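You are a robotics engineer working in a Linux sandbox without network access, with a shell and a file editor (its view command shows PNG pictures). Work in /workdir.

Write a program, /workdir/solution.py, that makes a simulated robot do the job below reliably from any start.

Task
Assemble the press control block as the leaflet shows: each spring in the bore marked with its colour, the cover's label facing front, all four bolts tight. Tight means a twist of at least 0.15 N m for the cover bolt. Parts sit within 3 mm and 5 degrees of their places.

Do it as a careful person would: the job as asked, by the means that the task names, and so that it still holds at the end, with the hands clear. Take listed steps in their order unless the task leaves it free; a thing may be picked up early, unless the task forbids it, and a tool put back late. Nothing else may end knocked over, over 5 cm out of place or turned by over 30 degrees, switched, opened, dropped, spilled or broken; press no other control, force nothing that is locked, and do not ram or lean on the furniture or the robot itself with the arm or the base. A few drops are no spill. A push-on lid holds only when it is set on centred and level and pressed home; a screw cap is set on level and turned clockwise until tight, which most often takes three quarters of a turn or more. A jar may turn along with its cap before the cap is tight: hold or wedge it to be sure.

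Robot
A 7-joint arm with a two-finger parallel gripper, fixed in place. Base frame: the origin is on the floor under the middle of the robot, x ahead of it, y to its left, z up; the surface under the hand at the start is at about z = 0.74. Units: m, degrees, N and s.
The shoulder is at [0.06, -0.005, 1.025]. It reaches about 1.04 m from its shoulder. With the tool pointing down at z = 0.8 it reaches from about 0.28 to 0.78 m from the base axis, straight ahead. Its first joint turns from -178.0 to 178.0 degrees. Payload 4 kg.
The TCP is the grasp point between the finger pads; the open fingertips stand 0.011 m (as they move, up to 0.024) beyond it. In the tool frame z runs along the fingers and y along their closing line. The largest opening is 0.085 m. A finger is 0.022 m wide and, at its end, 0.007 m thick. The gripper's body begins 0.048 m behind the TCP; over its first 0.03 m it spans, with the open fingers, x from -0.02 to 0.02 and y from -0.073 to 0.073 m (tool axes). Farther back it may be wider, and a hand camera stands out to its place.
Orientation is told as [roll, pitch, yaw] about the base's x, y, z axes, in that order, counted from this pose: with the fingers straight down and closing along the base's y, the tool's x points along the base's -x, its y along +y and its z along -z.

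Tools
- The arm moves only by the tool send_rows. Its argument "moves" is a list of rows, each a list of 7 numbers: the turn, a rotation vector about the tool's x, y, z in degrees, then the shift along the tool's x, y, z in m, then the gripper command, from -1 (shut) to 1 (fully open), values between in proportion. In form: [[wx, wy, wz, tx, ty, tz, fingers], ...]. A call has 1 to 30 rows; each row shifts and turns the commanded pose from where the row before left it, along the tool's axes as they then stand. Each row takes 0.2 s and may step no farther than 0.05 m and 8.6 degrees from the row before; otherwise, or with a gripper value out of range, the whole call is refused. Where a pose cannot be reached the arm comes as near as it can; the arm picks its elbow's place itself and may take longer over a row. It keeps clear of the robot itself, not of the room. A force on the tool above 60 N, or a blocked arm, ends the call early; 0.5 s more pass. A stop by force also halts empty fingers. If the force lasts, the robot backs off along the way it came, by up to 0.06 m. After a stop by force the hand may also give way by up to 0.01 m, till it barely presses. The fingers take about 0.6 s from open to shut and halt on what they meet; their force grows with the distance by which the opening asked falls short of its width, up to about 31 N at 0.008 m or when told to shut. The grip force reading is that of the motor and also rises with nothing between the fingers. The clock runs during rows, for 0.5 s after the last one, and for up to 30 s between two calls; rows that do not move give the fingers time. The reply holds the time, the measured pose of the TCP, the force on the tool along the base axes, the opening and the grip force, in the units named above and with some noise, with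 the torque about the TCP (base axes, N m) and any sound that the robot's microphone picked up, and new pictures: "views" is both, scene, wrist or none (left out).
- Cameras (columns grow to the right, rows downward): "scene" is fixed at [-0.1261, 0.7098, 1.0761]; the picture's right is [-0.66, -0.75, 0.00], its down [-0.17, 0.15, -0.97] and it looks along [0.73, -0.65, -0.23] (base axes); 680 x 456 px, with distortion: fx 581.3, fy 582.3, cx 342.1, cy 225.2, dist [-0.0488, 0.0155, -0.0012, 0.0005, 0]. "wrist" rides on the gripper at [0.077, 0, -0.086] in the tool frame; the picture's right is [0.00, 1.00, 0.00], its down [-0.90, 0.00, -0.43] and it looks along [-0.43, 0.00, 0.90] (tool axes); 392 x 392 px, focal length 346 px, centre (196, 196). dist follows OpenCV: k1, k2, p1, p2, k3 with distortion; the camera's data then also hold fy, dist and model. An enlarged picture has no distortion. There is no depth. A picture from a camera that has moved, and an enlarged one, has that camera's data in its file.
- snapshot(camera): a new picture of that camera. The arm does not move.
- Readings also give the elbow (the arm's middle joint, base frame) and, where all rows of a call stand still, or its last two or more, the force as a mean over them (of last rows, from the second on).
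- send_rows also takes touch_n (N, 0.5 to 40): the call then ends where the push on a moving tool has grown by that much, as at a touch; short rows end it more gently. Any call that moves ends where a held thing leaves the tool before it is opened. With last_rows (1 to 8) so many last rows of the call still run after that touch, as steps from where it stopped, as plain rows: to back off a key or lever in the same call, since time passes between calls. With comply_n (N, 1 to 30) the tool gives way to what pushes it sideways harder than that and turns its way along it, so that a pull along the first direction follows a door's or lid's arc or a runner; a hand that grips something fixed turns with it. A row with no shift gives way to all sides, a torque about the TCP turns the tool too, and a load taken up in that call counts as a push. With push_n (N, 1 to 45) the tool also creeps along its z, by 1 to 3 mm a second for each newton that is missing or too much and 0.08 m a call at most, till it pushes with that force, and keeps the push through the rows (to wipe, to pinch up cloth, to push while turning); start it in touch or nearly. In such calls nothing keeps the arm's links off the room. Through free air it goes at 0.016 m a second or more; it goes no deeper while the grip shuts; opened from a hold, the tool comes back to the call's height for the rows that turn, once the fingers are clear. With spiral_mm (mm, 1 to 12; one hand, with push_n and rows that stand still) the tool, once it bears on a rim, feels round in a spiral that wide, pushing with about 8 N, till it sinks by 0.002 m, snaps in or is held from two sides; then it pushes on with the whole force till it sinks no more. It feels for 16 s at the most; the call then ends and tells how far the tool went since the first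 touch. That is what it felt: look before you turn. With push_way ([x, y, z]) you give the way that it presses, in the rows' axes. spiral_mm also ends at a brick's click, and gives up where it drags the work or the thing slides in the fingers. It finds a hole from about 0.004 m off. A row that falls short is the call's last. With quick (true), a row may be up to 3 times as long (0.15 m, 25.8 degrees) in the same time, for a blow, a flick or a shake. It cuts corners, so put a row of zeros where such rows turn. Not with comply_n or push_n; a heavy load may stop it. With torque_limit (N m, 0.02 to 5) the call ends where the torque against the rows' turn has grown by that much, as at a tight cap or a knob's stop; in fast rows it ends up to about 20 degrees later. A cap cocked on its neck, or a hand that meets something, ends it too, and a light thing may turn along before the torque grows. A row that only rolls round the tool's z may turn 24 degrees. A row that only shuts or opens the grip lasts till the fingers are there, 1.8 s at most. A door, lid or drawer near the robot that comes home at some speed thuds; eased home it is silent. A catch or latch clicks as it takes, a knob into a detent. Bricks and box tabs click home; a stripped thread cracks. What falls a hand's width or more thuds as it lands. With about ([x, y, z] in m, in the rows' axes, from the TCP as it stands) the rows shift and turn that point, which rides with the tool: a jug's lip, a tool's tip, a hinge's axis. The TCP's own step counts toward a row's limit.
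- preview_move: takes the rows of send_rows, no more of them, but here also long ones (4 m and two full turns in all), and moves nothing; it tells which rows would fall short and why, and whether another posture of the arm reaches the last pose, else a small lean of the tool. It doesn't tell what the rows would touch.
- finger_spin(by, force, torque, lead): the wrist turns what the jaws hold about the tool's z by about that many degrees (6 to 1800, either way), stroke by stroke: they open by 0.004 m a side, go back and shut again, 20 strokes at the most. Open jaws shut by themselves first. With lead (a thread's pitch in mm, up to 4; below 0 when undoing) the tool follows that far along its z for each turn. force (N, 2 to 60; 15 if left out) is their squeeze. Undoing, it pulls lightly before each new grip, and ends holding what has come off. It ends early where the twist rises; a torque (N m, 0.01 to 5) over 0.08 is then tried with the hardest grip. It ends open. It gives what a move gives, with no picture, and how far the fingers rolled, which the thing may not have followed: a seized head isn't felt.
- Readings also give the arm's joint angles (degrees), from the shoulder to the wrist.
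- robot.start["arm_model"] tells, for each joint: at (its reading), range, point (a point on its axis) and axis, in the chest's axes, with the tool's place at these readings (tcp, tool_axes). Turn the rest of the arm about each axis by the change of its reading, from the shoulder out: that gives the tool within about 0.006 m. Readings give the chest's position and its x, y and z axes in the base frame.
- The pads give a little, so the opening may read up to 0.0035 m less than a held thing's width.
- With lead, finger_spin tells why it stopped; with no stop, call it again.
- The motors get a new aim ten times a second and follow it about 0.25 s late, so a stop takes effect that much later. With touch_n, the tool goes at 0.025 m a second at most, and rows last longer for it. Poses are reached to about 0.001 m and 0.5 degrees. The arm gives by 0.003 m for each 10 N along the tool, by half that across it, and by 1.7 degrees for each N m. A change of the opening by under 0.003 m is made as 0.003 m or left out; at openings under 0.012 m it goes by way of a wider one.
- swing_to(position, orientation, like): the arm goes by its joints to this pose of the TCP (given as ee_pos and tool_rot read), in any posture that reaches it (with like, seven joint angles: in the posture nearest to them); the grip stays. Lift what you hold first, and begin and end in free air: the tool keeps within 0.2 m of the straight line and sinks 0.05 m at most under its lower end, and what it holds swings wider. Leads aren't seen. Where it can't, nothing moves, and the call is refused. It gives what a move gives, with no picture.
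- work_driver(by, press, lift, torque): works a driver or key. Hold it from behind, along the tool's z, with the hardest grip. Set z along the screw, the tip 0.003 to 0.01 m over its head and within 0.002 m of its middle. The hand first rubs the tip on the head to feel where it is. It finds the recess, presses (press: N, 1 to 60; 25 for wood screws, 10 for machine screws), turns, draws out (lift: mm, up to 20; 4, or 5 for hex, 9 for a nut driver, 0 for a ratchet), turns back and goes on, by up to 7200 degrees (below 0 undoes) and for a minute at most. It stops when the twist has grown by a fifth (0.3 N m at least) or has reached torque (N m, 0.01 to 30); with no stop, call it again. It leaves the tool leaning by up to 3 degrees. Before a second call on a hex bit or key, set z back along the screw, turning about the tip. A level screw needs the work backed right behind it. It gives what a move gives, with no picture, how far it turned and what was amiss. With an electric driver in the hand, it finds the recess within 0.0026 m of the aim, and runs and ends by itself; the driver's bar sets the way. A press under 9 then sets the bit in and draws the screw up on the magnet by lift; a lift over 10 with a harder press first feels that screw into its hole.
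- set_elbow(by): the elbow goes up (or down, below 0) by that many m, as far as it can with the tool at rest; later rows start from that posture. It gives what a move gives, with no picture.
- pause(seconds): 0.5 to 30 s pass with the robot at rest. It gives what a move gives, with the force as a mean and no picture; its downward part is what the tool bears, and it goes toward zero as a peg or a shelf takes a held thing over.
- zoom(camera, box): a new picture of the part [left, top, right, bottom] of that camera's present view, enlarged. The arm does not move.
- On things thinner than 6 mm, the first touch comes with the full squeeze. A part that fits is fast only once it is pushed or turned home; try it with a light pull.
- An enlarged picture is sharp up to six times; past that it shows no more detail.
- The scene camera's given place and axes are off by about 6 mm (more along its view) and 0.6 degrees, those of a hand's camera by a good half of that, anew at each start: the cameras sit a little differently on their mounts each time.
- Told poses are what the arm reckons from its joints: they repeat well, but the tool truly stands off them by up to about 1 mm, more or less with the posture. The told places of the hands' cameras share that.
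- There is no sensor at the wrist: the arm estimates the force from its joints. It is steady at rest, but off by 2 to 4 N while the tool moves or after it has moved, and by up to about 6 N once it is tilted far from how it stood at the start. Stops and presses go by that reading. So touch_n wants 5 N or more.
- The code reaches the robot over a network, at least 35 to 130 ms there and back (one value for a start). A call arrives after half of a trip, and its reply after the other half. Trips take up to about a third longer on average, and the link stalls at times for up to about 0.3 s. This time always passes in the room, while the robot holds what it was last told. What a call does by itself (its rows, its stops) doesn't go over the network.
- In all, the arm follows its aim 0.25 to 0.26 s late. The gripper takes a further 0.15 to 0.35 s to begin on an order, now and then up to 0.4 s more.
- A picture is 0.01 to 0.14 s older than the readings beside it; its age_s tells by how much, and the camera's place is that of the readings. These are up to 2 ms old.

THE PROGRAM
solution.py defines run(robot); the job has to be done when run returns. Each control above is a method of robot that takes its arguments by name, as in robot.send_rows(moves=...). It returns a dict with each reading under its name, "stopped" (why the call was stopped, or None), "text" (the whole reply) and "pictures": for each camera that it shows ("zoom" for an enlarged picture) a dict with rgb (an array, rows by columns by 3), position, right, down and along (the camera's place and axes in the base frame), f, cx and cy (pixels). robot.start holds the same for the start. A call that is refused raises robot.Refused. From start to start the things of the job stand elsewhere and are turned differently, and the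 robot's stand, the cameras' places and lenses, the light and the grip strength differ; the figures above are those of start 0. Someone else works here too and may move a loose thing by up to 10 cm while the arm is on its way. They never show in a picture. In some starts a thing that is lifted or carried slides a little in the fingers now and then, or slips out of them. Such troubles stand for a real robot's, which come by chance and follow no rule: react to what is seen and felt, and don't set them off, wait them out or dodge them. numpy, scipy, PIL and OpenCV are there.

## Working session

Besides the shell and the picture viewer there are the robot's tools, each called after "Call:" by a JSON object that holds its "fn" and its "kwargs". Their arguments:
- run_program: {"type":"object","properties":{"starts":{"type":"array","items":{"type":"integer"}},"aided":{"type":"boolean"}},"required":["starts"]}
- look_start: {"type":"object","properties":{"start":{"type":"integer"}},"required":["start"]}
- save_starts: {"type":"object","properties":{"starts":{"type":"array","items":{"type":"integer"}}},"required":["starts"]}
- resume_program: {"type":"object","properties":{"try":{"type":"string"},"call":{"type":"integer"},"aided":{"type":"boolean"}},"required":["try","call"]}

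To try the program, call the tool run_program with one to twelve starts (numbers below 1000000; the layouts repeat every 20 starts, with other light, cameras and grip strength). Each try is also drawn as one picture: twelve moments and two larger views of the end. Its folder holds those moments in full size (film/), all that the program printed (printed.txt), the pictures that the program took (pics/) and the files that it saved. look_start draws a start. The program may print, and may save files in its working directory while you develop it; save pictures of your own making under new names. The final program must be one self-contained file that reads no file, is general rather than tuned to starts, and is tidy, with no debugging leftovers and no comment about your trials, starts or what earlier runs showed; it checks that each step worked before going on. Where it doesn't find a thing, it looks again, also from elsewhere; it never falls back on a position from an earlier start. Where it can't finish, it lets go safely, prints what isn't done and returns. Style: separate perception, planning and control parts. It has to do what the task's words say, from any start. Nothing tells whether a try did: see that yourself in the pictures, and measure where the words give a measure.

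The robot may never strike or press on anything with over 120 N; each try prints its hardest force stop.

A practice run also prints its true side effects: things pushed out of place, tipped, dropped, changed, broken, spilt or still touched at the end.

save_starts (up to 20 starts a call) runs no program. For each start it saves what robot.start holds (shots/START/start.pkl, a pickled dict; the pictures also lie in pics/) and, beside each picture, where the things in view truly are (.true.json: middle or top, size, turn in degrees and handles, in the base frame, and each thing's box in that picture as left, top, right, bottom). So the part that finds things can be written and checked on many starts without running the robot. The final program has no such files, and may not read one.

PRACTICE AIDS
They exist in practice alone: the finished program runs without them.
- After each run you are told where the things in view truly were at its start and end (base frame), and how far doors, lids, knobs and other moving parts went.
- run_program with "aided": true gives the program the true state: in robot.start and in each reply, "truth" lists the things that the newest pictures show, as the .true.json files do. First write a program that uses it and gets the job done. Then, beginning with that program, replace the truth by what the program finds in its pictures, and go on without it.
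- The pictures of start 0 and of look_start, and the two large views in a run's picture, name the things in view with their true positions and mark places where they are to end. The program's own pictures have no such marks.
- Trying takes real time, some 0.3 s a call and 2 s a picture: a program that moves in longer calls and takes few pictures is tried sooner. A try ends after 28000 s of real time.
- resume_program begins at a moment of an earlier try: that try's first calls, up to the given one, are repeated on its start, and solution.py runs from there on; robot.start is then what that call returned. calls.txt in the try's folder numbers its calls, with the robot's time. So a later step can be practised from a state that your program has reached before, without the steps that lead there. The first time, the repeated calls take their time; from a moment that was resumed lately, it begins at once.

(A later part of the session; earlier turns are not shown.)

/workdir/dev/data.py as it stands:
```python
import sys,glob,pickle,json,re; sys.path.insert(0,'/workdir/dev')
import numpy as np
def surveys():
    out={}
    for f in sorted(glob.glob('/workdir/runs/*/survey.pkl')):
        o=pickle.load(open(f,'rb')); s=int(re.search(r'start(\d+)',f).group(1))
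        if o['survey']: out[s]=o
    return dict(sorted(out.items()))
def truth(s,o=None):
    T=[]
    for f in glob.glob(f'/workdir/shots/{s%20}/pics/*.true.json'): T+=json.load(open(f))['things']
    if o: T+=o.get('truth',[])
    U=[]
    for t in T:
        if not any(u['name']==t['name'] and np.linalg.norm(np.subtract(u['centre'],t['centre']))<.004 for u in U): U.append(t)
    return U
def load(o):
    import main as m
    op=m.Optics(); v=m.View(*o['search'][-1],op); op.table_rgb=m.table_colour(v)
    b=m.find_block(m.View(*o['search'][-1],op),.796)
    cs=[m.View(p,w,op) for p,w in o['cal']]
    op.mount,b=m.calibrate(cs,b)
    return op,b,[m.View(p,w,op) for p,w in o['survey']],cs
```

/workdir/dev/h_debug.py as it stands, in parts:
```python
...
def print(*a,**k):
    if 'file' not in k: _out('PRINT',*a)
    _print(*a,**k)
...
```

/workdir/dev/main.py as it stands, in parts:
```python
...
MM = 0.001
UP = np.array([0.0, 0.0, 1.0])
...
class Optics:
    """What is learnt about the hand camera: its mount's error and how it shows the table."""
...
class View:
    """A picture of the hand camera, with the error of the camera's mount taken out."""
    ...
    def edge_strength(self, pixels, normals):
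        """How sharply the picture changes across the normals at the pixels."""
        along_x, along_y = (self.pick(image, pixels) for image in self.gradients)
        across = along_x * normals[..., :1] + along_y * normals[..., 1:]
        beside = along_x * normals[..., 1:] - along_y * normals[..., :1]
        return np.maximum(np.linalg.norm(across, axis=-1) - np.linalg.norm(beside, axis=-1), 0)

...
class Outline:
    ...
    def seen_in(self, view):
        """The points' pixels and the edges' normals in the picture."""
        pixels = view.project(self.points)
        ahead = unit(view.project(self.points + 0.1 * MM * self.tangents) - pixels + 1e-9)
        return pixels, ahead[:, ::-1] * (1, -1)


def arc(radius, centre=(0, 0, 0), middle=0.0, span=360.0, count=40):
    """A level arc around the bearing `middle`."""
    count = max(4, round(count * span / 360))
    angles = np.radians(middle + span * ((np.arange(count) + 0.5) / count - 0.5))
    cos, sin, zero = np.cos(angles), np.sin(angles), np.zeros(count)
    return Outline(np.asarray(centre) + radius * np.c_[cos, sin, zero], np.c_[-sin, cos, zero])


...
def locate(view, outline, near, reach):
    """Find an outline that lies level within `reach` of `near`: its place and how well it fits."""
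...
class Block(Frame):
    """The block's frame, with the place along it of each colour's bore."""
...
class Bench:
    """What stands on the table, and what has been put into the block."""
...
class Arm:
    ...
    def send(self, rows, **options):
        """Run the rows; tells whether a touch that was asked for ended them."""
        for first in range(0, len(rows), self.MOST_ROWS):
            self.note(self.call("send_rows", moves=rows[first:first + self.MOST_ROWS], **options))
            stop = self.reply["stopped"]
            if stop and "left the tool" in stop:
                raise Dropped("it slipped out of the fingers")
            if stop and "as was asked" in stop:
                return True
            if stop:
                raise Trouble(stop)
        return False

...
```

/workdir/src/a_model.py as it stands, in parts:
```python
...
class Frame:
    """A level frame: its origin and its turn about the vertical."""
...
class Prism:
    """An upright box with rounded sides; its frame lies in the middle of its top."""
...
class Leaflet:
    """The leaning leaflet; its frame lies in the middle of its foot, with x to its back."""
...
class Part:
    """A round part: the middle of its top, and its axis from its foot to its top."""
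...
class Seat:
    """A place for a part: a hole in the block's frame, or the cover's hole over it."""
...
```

```bash
cd /workdir && awk '$2=="send_rows"' runs/022_start1/joints.txt | awk '{t=$1; if (t>330 && t<480) print}' | cut -c1-130 | sed 's/send_rows//' | awk 'NR%2==0' | head -60; python3 -c "
import pickle
s=pickle.load(open('shots/0/start.pkl','rb'))
import pprint; pprint.pprint(s['arm_model'],width=150)"
```

```text
333.8  [0.4469, -0.0024, 0.8598] [25.9, 44.9, -6.9, 103.3, -134.0, -74.1, 24.7]
338.5  [0.594, -0.2445, 0.9281] [-59.6, 42.0, -58.1, 96.7, -120.4, -44.3, 133.0]
342.5  [0.5476, -0.2243, 0.9031] [-63.5, 41.1, -54.9, 131.5, -40.1, -43.0, 53.5]
347.7  [0.6474, -0.2693, 0.9293] [-39.2, 59.5, -49.5, 44.2, -139.0, -88.3, 162.6]
353.1  [0.6137, -0.2433, 0.8668] [-32.1, 54.1, -33.1, 123.9, -39.7, -75.0, 27.1]
355.1  [0.613, -0.2444, 0.867] [-32.5, 54.0, -33.0, 124.3, -38.8, -74.9, 26.7]
359.4  [0.6133, -0.2444, 0.8014] [-30.5, 64.2, -29.1, 122.2, -33.1, -80.8, 21.8]
361.4  [0.6133, -0.2431, 0.8001] [-30.2, 63.9, -29.2, 122.0, -34.0, -80.2, 22.5]
367.0  [0.472, -0.2582, 0.8369] [-57.3, 57.4, -56.4, 81.6, -133.5, -78.7, 166.8]
368.9  [0.4719, -0.2581, 0.7977] [-56.3, 60.8, -54.4, 82.6, -131.0, -75.6, 165.3]
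370.9  [0.4721, -0.258, 0.7989] [-56.9, 60.5, -54.7, 83.3, -130.9, -74.8, 165.1]
374.2  [0.4712, -0.2575, 0.7672] [-56.3, 63.4, -53.1, 83.8, -129.1, -72.5, 164.2]
378.0  [0.4362, -0.2222, 0.8754] [-32.4, 25.7, -22.1, 120.1, -121.5, -37.7, 71.6]
383.4  [0.3614, -0.2637, 0.8504] [-117.5, 57.3, -60.2, 133.4, -56.4, 3.2, 140.0]
389.0  [0.4353, -0.2238, 0.8756] [-63.8, 53.7, -80.1, 119.2, -97.2, -79.7, 54.3]
394.0  [0.3619, -0.2642, 0.8507] [-122.7, 94.7, -97.5, 133.3, -87.8, -49.0, 175.1]
399.1  [0.4762, -0.257, 0.7936] [-56.2, 75.9, -74.8, 73.0, -115.0, -98.6, 159.0]
401.0  [0.4755, -0.2564, 0.7937] [-56.1, 76.1, -74.8, 72.7, -115.2, -99.0, 159.7]
403.6  [0.4755, -0.2565, 0.768] [-55.8, 78.7, -74.3, 72.9, -113.0, -97.8, 158.5]
405.8  [0.476, -0.2574, 0.7676] [-56.1, 78.7, -74.5, 72.9, -113.1, -97.5, 158.9]
408.3  [0.4757, -0.2569, 0.7685] [-56.2, 78.6, -74.5, 73.2, -113.0, -97.5, 159.1]
414.0  [0.4419, -0.2341, 0.825] [-18.4, 64.5, -36.4, 122.3, -83.6, -99.1, 2.4]
416.0  [0.4422, -0.234, 0.8255] [-18.0, 64.7, -36.1, 122.3, -83.5, -99.4, 1.8]
418.7  [0.4422, -0.2334, 0.7954] [-17.2, 69.2, -34.4, 121.2, -81.3, -99.5, -1.0]
421.0  [0.4414, -0.2334, 0.8349] [-18.3, 63.2, -36.8, 123.1, -84.0, -99.3, 2.6]
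426.5  [0.4173, -0.2364, 0.896] [-80.3, 28.9, -62.4, 127.3, -108.4, -29.6, 111.5]
431.7  [0.3626, -0.2633, 0.8718] [-124.0, 84.6, -93.4, 133.0, -92.9, -38.7, 175.7]
436.6  [0.5326, -0.4005, 0.8943] [-78.5, 63.6, -81.1, 92.4, -95.0, -65.4, 123.7]
439.6  [0.4936, -0.3679, 0.8691] [-85.8, 69.3, -77.5, 126.9, -45.3, -66.6, 80.4]
445.1  [0.5777, -0.4381, 0.8945] [-53.7, 72.3, -76.1, 33.5, -110.9, -97.5, 160.8]
450.9  [0.5352, -0.3965, 0.8944] [-56.5, 79.0, -101.1, 44.6, -90.6, -112.7, 175.0]
452.5  [0.5351, -0.3965, 0.8944] [-56.5, 79.1, -101.1, 44.6, -90.6, -112.7, 175.0]
454.4  [0.5343, -0.3945, 0.9167] [-55.1, 79.6, -109.0, 43.0, -83.9, -117.7, 175.6]
459.7  [0.5774, 0.3108, 0.9162] [-8.5, 70.3, -94.7, 93.8, -88.9, -79.0, 122.8]
462.5  [0.5309, 0.2849, 0.8898] [-16.3, 75.5, -88.8, 129.7, -49.2, -76.8, 87.6]
467.1  [0.6259, 0.3415, 0.9159] [14.8, 72.4, -86.0, 38.7, -104.5, -101.3, 157.0]
473.8  [0.6184, 0.3417, 0.894] [19.9, 79.0, -101.9, 31.2, -86.1, -111.1, 175.6]
475.4  [0.617, 0.3408, 0.8934] [19.5, 79.1, -101.9, 32.4, -86.3, -111.1, 175.3]
477.0  [0.6151, 0.3412, 0.8913] [19.2, 79.3, -101.8, 33.8, -86.3, -111.0, 175.2]
478.8  [0.6153, 0.3376, 0.9092] [19.2, 76.6, -97.3, 31.9, -91.4, -110.7, 175.3]
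{'at': [-1.24, 13.79, 27.4, 90.25, -6.41, 77.54, -150.62],
 'axis': [[0.0, 0.0, 1.0],
          [0.0217, 0.9998, 0.0],
          [-0.2383, 0.0052, -0.9712],
          [0.4662, 0.8779, -0.1097],
          [-0.851, 0.4789, 0.2158],
          [0.4903, 0.8716, -0.0007],
          [0.0004, 0.0006, 1.0]],
 'point': [[0.06, 0.0, -0.1284],
           [0.0599, -0.0054, 0.0],
           [0.1099, -0.0128, 0.2043],
           [0.163, -0.0083, 0.4079],
           [0.3433, -0.1025, 0.3623],
           [0.4335, -0.1531, 0.3394],
           [0.4336, -0.1531, 0.1719]],
 'range': [[-175.0, 175.0], [-126.0, 126.0], [-175.0, 175.0], [2.0, 145.0], [-175.0, 175.0], [-117.0, 117.0], [-175.0, 175.0]],
 'slides': [False, False, False, False, False, False, False],
 'tcp': [0.4335, -0.1531, 0.0299],
 'tool_axes': [[-1.0, -0.0004, 0.0004], [-0.0004, 1.0, -0.0006], [-0.0004, -0.0006, -1.0]]}
```

```bash
cd /workdir && awk '$2=="send_rows"' runs/022_start1/joints.txt | awk '{t=$1; if (t>60 && t<335) print}' | cut -c1-130 | sed 's/send_rows//' | awk 'NR%2==0' | head -75
```

```text
61.2  [0.4674, 0.3553, 0.9238] [38.2, 24.0, -3.8, 107.2, 4.4, 23.3, -3.8]
65.8  [0.4797, 0.2944, 0.899] [-30.8, 54.3, -63.7, 115.7, 1.9, 11.6, 69.4]
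74.6  [0.4996, 0.3827, 0.7766] [39.8, 68.9, 1.8, 41.4, -4.8, 89.7, -7.7]
76.6  [0.5004, 0.3829, 0.7769] [39.7, 68.9, 1.8, 41.3, -4.9, 89.6, -8.1]
81.9  [0.4319, 0.4377, 0.8307] [105.3, 69.7, 47.1, 127.1, -32.2, -43.0, -43.0]
84.6  [0.4323, 0.4384, 0.7604] [103.6, 79.8, 42.1, 122.5, -37.2, -46.1, -45.8]
86.5  [0.4325, 0.4381, 0.8004] [104.1, 73.5, 44.3, 125.2, -34.8, -44.1, -43.3]
91.2  [0.4193, 0.4173, 0.8794] [36.0, 30.9, -18.5, 108.0, 31.0, 18.9, -28.1]
98.2  [0.3585, 0.4285, 0.8546] [110.2, 47.9, 43.9, 117.5, 67.9, 17.5, -137.5]
104.0  [0.4441, 0.4436, 0.7982] [36.9, 69.7, -29.4, 41.3, 18.2, 90.9, -31.0]
106.7  [0.4429, 0.4434, 0.7685] [36.7, 71.7, -29.0, 42.5, 18.2, 87.8, -30.6]
108.7  [0.4439, 0.4432, 0.7686] [37.0, 71.8, -28.7, 42.2, 18.5, 88.0, -30.8]
110.8  [0.4432, 0.4426, 0.7685] [36.4, 71.1, -29.0, 43.8, 18.3, 86.7, -30.7]
117.3  [0.4473, 0.4572, 0.8006] [63.1, 63.0, -9.4, 119.5, 134.9, 77.3, -175.2]
119.2  [0.4475, 0.4587, 0.8003] [60.5, 63.6, -12.6, 119.5, 136.0, 79.6, -173.5]
122.8  [0.4482, 0.4587, 0.7713] [55.5, 69.6, -19.1, 117.3, 138.7, 85.8, -170.0]
125.1  [0.4477, 0.4589, 0.8116] [52.3, 64.6, -24.2, 119.7, 137.3, 85.8, -164.9]
129.6  [0.4435, 0.442, 0.897] [17.5, 41.8, -50.7, 99.3, 60.2, 38.0, -48.9]
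134.4  [0.4106, 0.403, 0.8719] [13.8, 45.0, -49.7, 133.1, 146.9, 47.1, -132.1]
139.2  [0.4823, 0.486, 0.8984] [36.1, 58.1, -38.4, 48.4, 32.5, 81.7, -15.2]
144.1  [0.5083, 0.2208, 0.9236] [1.7, 23.3, -32.8, 113.3, 35.4, 25.2, -33.0]
148.9  [0.456, 0.2546, 0.8997] [102.9, 45.1, 61.2, 124.9, 39.9, 13.0, -109.6]
155.7  [0.5449, 0.241, 0.8411] [18.8, 59.6, -21.3, 53.8, 17.1, 89.4, -6.4]
157.6  [0.5443, 0.241, 0.8416] [18.7, 59.6, -21.3, 53.8, 17.0, 89.5, -6.3]
161.8  [0.5452, 0.2409, 0.7758] [19.2, 64.2, -20.0, 56.2, 17.9, 82.4, -6.9]
163.8  [0.5443, 0.2405, 0.7752] [18.8, 64.3, -20.1, 56.3, 17.5, 82.4, -7.0]
171.3  [0.3869, 0.1803, 0.8381] [102.4, 61.9, 31.7, 134.3, -102.4, -40.1, -5.3]
174.0  [0.3869, 0.1801, 0.7972] [102.2, 69.5, 29.6, 132.2, -100.7, -38.4, -12.1]
175.9  [0.3867, 0.1809, 0.7968] [101.8, 69.3, 29.4, 131.6, -101.8, -38.7, -10.9]
178.9  [0.3874, 0.1809, 0.7667] [101.5, 74.2, 28.0, 129.5, -101.1, -37.9, -14.3]
182.8  [0.3619, 0.1844, 0.8853] [60.6, 14.6, 11.4, 134.0, -132.3, -27.0, 76.3]
186.3  [0.4165, 0.1895, 0.8869] [-1.9, 31.0, -42.8, 107.3, -153.6, -52.0, 154.1]
192.6  [0.3969, 0.177, 0.8095] [-12.6, 50.7, -49.2, 102.5, -155.0, -56.3, 112.7]
195.9  [0.3967, 0.1767, 0.7666] [-11.2, 55.2, -46.4, 103.6, -151.2, -51.2, 111.2]
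201.1  [0.3848, 0.1816, 0.8396] [85.8, 57.1, 8.7, 133.7, -98.4, -60.9, -9.3]
203.8  [0.384, 0.182, 0.7704] [86.0, 69.3, 8.2, 129.2, -95.8, -59.1, -18.5]
205.9  [0.3841, 0.1819, 0.8106] [86.0, 62.2, 8.7, 132.2, -97.1, -59.8, -13.9]
210.5  [0.3624, 0.1849, 0.8967] [39.2, 13.6, -13.2, 131.9, -129.3, -33.7, 73.4]
216.1  [0.4105, 0.1568, 0.8987] [-0.3, 24.5, -32.7, 110.4, -163.1, -49.7, 87.1]
221.6  [0.5526, -0.0723, 0.9004] [-32.5, 25.7, -32.4, 115.7, -136.1, -21.7, 138.9]
227.4  [0.5292, -0.0153, 0.874] [58.1, 41.7, 43.7, 125.7, -106.0, -21.1, 35.2]
234.7  [0.5998, -0.0841, 0.8234] [-25.4, 68.5, -40.3, 46.5, -155.0, -95.8, 147.3]
236.7  [0.6007, -0.0834, 0.8244] [-25.7, 68.9, -42.2, 46.2, -153.5, -96.3, 146.5]
239.9  [0.6006, -0.0839, 0.7813] [-26.7, 73.0, -44.5, 47.3, -150.0, -92.9, 146.1]
245.7  [0.437, -0.0722, 0.8322] [31.6, 53.4, -4.8, 132.6, -94.5, -67.9, -6.8]
247.7  [0.4371, -0.0723, 0.7915] [31.8, 60.5, -4.2, 130.8, -91.9, -67.3, -12.4]
249.6  [0.4376, -0.0733, 0.7918] [31.7, 60.5, -4.0, 130.7, -91.7, -67.2, -12.3]
252.6  [0.4365, -0.0725, 0.7618] [31.7, 65.6, -4.2, 128.9, -90.1, -67.5, -15.9]
255.8  [0.4237, -0.0603, 0.8747] [-12.0, 20.1, -26.0, 131.3, -117.2, -35.9, 61.8]
261.9  [0.4467, -0.0031, 0.85] [25.4, 46.2, -7.6, 103.4, -133.2, -73.7, 23.5]
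267.5  [0.4693, -0.0918, 0.8752] [-50.6, 41.3, -59.2, 104.8, -139.0, -58.5, 142.0]
276.3  [0.4504, -0.1043, 0.7894] [-53.5, 55.2, -48.8, 97.9, -152.6, -57.5, 112.2]
278.2  [0.4502, -0.1045, 0.7893] [-53.4, 55.0, -48.8, 98.3, -152.2, -57.1, 112.3]
280.7  [0.4509, -0.1051, 0.7682] [-52.5, 57.0, -47.3, 98.5, -150.6, -55.0, 111.1]
282.6  [0.451, -0.1048, 0.7685] [-52.8, 57.2, -47.7, 98.5, -150.5, -55.0, 111.8]
284.8  [0.4505, -0.1053, 0.7679] [-52.5, 57.1, -47.3, 98.5, -150.5, -55.0, 111.1]
289.8  [0.4329, -0.0661, 0.7929] [44.6, 64.6, 7.7, 128.9, -97.9, -60.3, -12.9]
291.9  [0.4338, -0.0666, 0.7928] [44.7, 64.6, 7.9, 129.3, -97.1, -60.2, -13.5]
294.6  [0.4338, -0.0659, 0.763] [44.7, 69.6, 7.8, 126.5, -97.2, -59.5, -15.7]
296.6  [0.433, -0.0659, 0.8029] [44.3, 62.8, 7.5, 129.7, -97.9, -60.7, -12.0]
301.8  [0.4688, -0.0918, 0.8859] [-47.5, 36.5, -52.8, 104.6, -145.3, -56.3, 147.1]
311.2  [0.4509, -0.0886, 0.8193] [-49.1, 45.5, -56.1, 111.9, -130.4, -50.8, 146.3]
314.4  [0.4509, -0.0891, 0.7761] [-46.2, 49.5, -51.0, 113.7, -124.3, -45.6, 141.6]
316.4  [0.4515, -0.0888, 0.7761] [-45.9, 49.3, -50.8, 114.1, -123.6, -45.2, 141.3]
318.9  [0.4488, -0.0874, 0.7963] [-46.4, 45.6, -50.7, 114.4, -128.5, -44.7, 131.9]
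320.9  [0.4486, -0.087, 0.796] [-45.7, 45.4, -50.3, 114.6, -127.9, -44.7, 131.3]
323.6  [0.4493, -0.0867, 0.7765] [-44.5, 47.5, -48.1, 115.1, -125.2, -42.4, 129.3]
325.6  [0.4492, -0.0876, 0.8169] [-47.8, 43.7, -53.4, 113.6, -130.7, -47.5, 133.7]
330.2  [0.4692, -0.091, 0.8864] [-51.7, 41.2, -62.0, 104.4, -138.3, -60.6, 140.8]
```

```bash
cd /workdir && cat > dev/exam.py <<'EOF'
from data import *
import cv2, main as m
KINDS={k.name:k for k in m.PARTS_LIST}
NAME={'cage':'valve cage','poppet':'hollow poppet','dowel':'dowel pin','orifice':'brass orifice','bolt':'cover bolt','cover':'control cover',**{f'{c} spring':f'{c} poppet spring' for c in m.COLOURS}}
def bench_of(d):
    P=lambda s:m.Prism(m.Frame(s[0],s[1]),s[2],s[3])
    return m.Bench(m.Block(*d['block']),d['leaflet'] and m.Leaflet(m.Frame(*d['leaflet'])),d['cover'] and m.Frame(*d['cover']),[P(s) for s in d['racks']],[P(s) for s in d['key']],[m.Part(KINDS[n],t,a) for n,t,a in d['parts']],d['free'],[m.Seat(KINDS[n],h,'') for n,h in d['filled']],d['covered'])
def exams(pat='*'):
    for f in sorted(glob.glob(f'/workdir/runs/{pat}/exam.pkl')):
        for i,e in enumerate(pickle.load(open(f,'rb'))):
            op=m.Optics(*e['optics']); e['id']=f.split('/')[-2]+':%d'%i
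            e['V']=[m.View(p,w,op) for p,w in e['views']]; e['B']=bench_of(e['bench']); e['K']=KINDS.get(e['kind'])
            T=[t for t in e['truth'] if NAME[e['kind']] in t['name']]
            e['T']=min(T,key=lambda t:np.linalg.norm(t['centre']-e['near'])) if T else None
            if e['T'] and np.linalg.norm(e['T']['centre']-e['near'])>.06: e['T']=None
            yield e
def sheet(ims,n=6,size=260,out='/workdir/dev/t.png'):
    ims=[cv2.resize(a,(size,size),interpolation=cv2.INTER_AREA) for a in ims]
    while len(ims)%n: ims.append(ims[0]*0)
    cv2.imwrite(out,np.vstack([np.hstack(ims[i:i+n]) for i in range(0,len(ims),n)])[...,::-1])
EOF
cd dev && python3 -c "
from exam import *
ims=[]
for e in exams():
    if e['kind']=='poppet' and 'expect' in e:
        print(e['id'],e['T'] and e['T'].get('tilt'),np.round(e['expect'][1],2),len(e['V']))
        for v in (e['V']+e['V'])[:3]: ims.append(v.rgb.astype(np.uint8))
sheet(ims,6,300)
print(e['T'])
"
```

```text
022_start1:1 90 [-0.91 -0.41  0.  ] 3
022_start1:2 180 [-0. -0. -1.] 3
022_start15:1 90 [-0.91 -0.42  0.  ] 3
022_start15:2 180 [-0.  0. -1.] 3
022_start19:1 90 [-0.47 -0.88  0.  ] 3
022_start19:2 None [-0.  0. -1.] 3
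022_start8:1 90 [-1.    0.07  0.  ] 3
{'name': 'red poppet spring', 'centre': [0.516, 0.374, 0.759], 'size': [0.012, 0.012, 0.038], 'yaw': -75.0, 'tilt': 0, 'foot_top_z': [0.74, 0.778]}
```

View /workdir/dev/t.png

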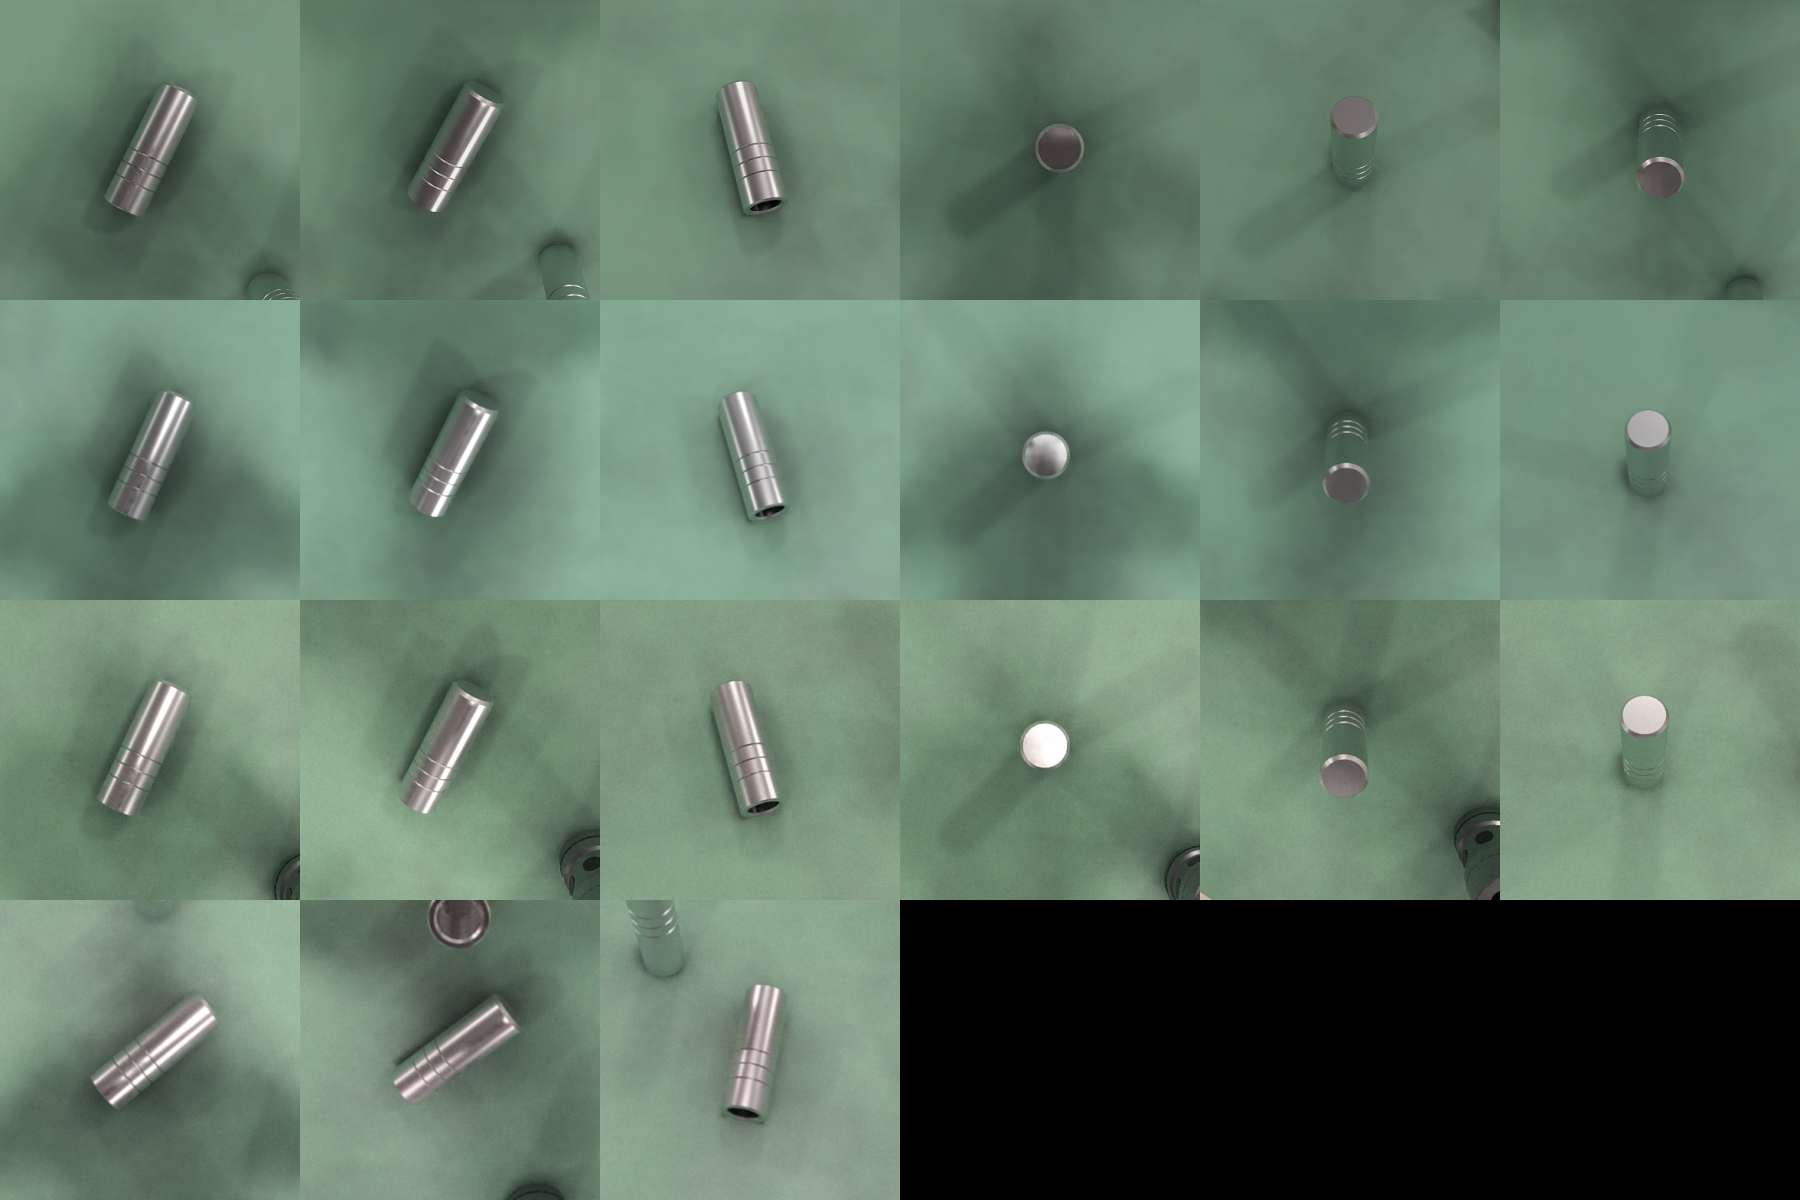

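```bash
cd /workdir/dev && python3 -c "
from exam import *
ims=[]
for e in exams():
    if e['kind']=='cage' and 'expect' in e:
        print(e['id'],e['T'] and e['T'].get('tilt'),np.round(e['expect'][1],2),len(e['V']))
        for v in (e['V']+e['V'])[:3]: ims.append(v.rgb.astype(np.uint8)[60:-60,60:-60])
sheet(ims,6,300)
"
```

```text
022_start1:4 90 [-0.93  0.38  0.  ] 3
022_start1:5 180 [-0. -0. -1.] 3
022_start19:4 None [ 0.6 -0.8  0. ] 3
022_start19:5 None [ 0. -0. -1.] 3
```

View /workdir/dev/t.png

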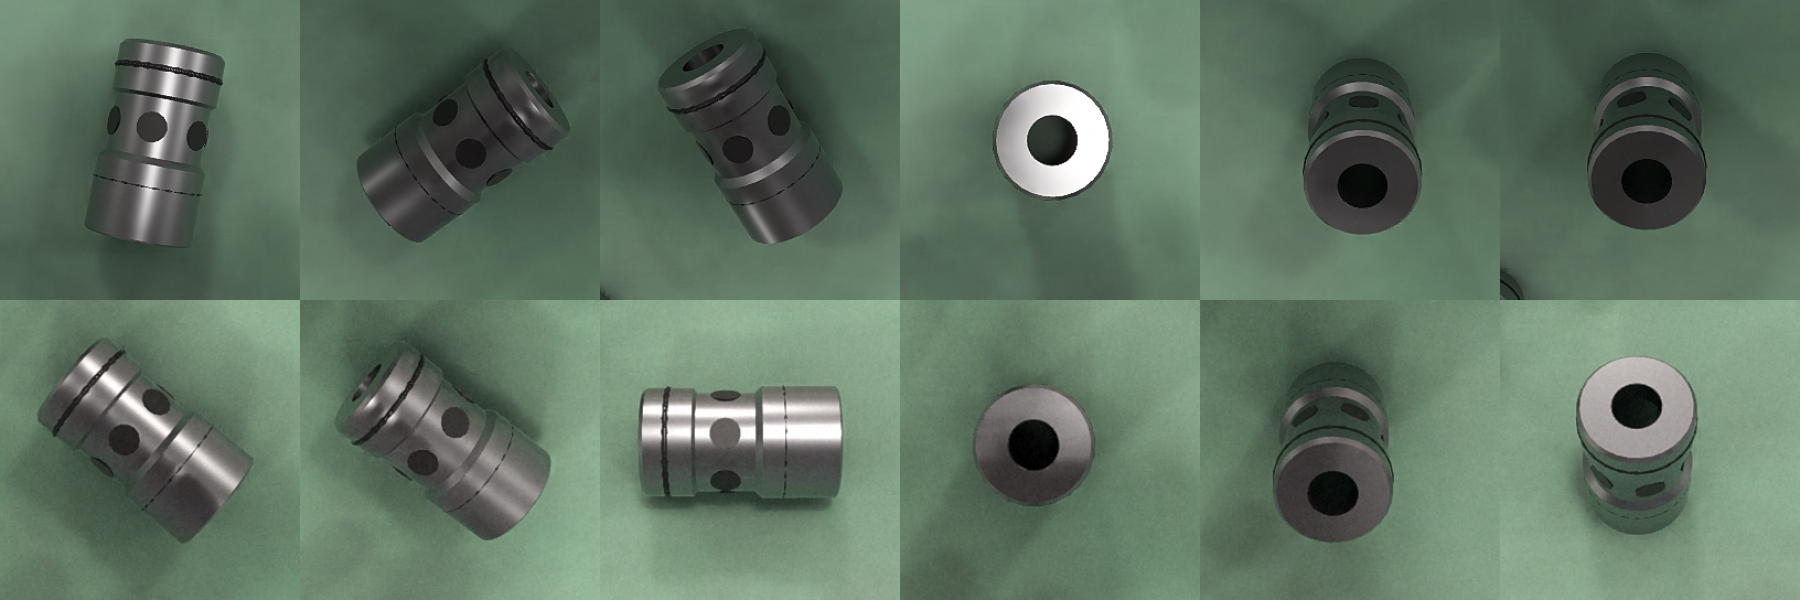

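```bash
cd /workdir/dev && cat > prof.py <<'EOF'
from exam import *
import matplotlib
EOF
python3 -c "
from exam import *
from main import *
for e in exams():
    if e['kind'] in('cage','poppet') and 'expect' in e and abs(e['expect'][1][2])>.9:
        K=e['K']; v=e['V'][0]; near=e['expect'][0]+UP*K.length
        r0={'cage':6*MM,'poppet':7.8*MM}[K.name]
        c,sh=locate(v,arc(r0),near,.012)
        rs=np.arange(3,17,.2); out=[]
        for r in rs:
            px,n=arc(r*MM,c).seen_in(v); out.append(np.median(v.edge_strength(px,n)))
        out=np.array(out); pk=[(round(rs[i],1),round(float(out[i]),2)) for i in range(1,len(rs)-1) if out[i]>out[i-1] and out[i]>=out[i+1] and out[i]>.08]
        print(e['id'],K.name,round(sh,2),pk)
"
```

```text
022_start1:2 poppet 0.93 [(np.float64(7.8), 0.87), (np.float64(9.0), 0.86)]
022_start1:5 cage 0.53 [(np.float64(6.2), 4.05), (np.float64(6.6), 3.22), (np.float64(14.0), 2.54)]
022_start15:2 poppet 0.95 [(np.float64(8.0), 0.98), (np.float64(9.0), 1.11)]
022_start19:2 poppet 1.0 [(np.float64(7.8), 1.94), (np.float64(8.8), 0.75)]
022_start19:5 cage 0.78 [(np.float64(6.0), 2.73), (np.float64(14.2), 0.61), (np.float64(15.2), 0.24)]
```

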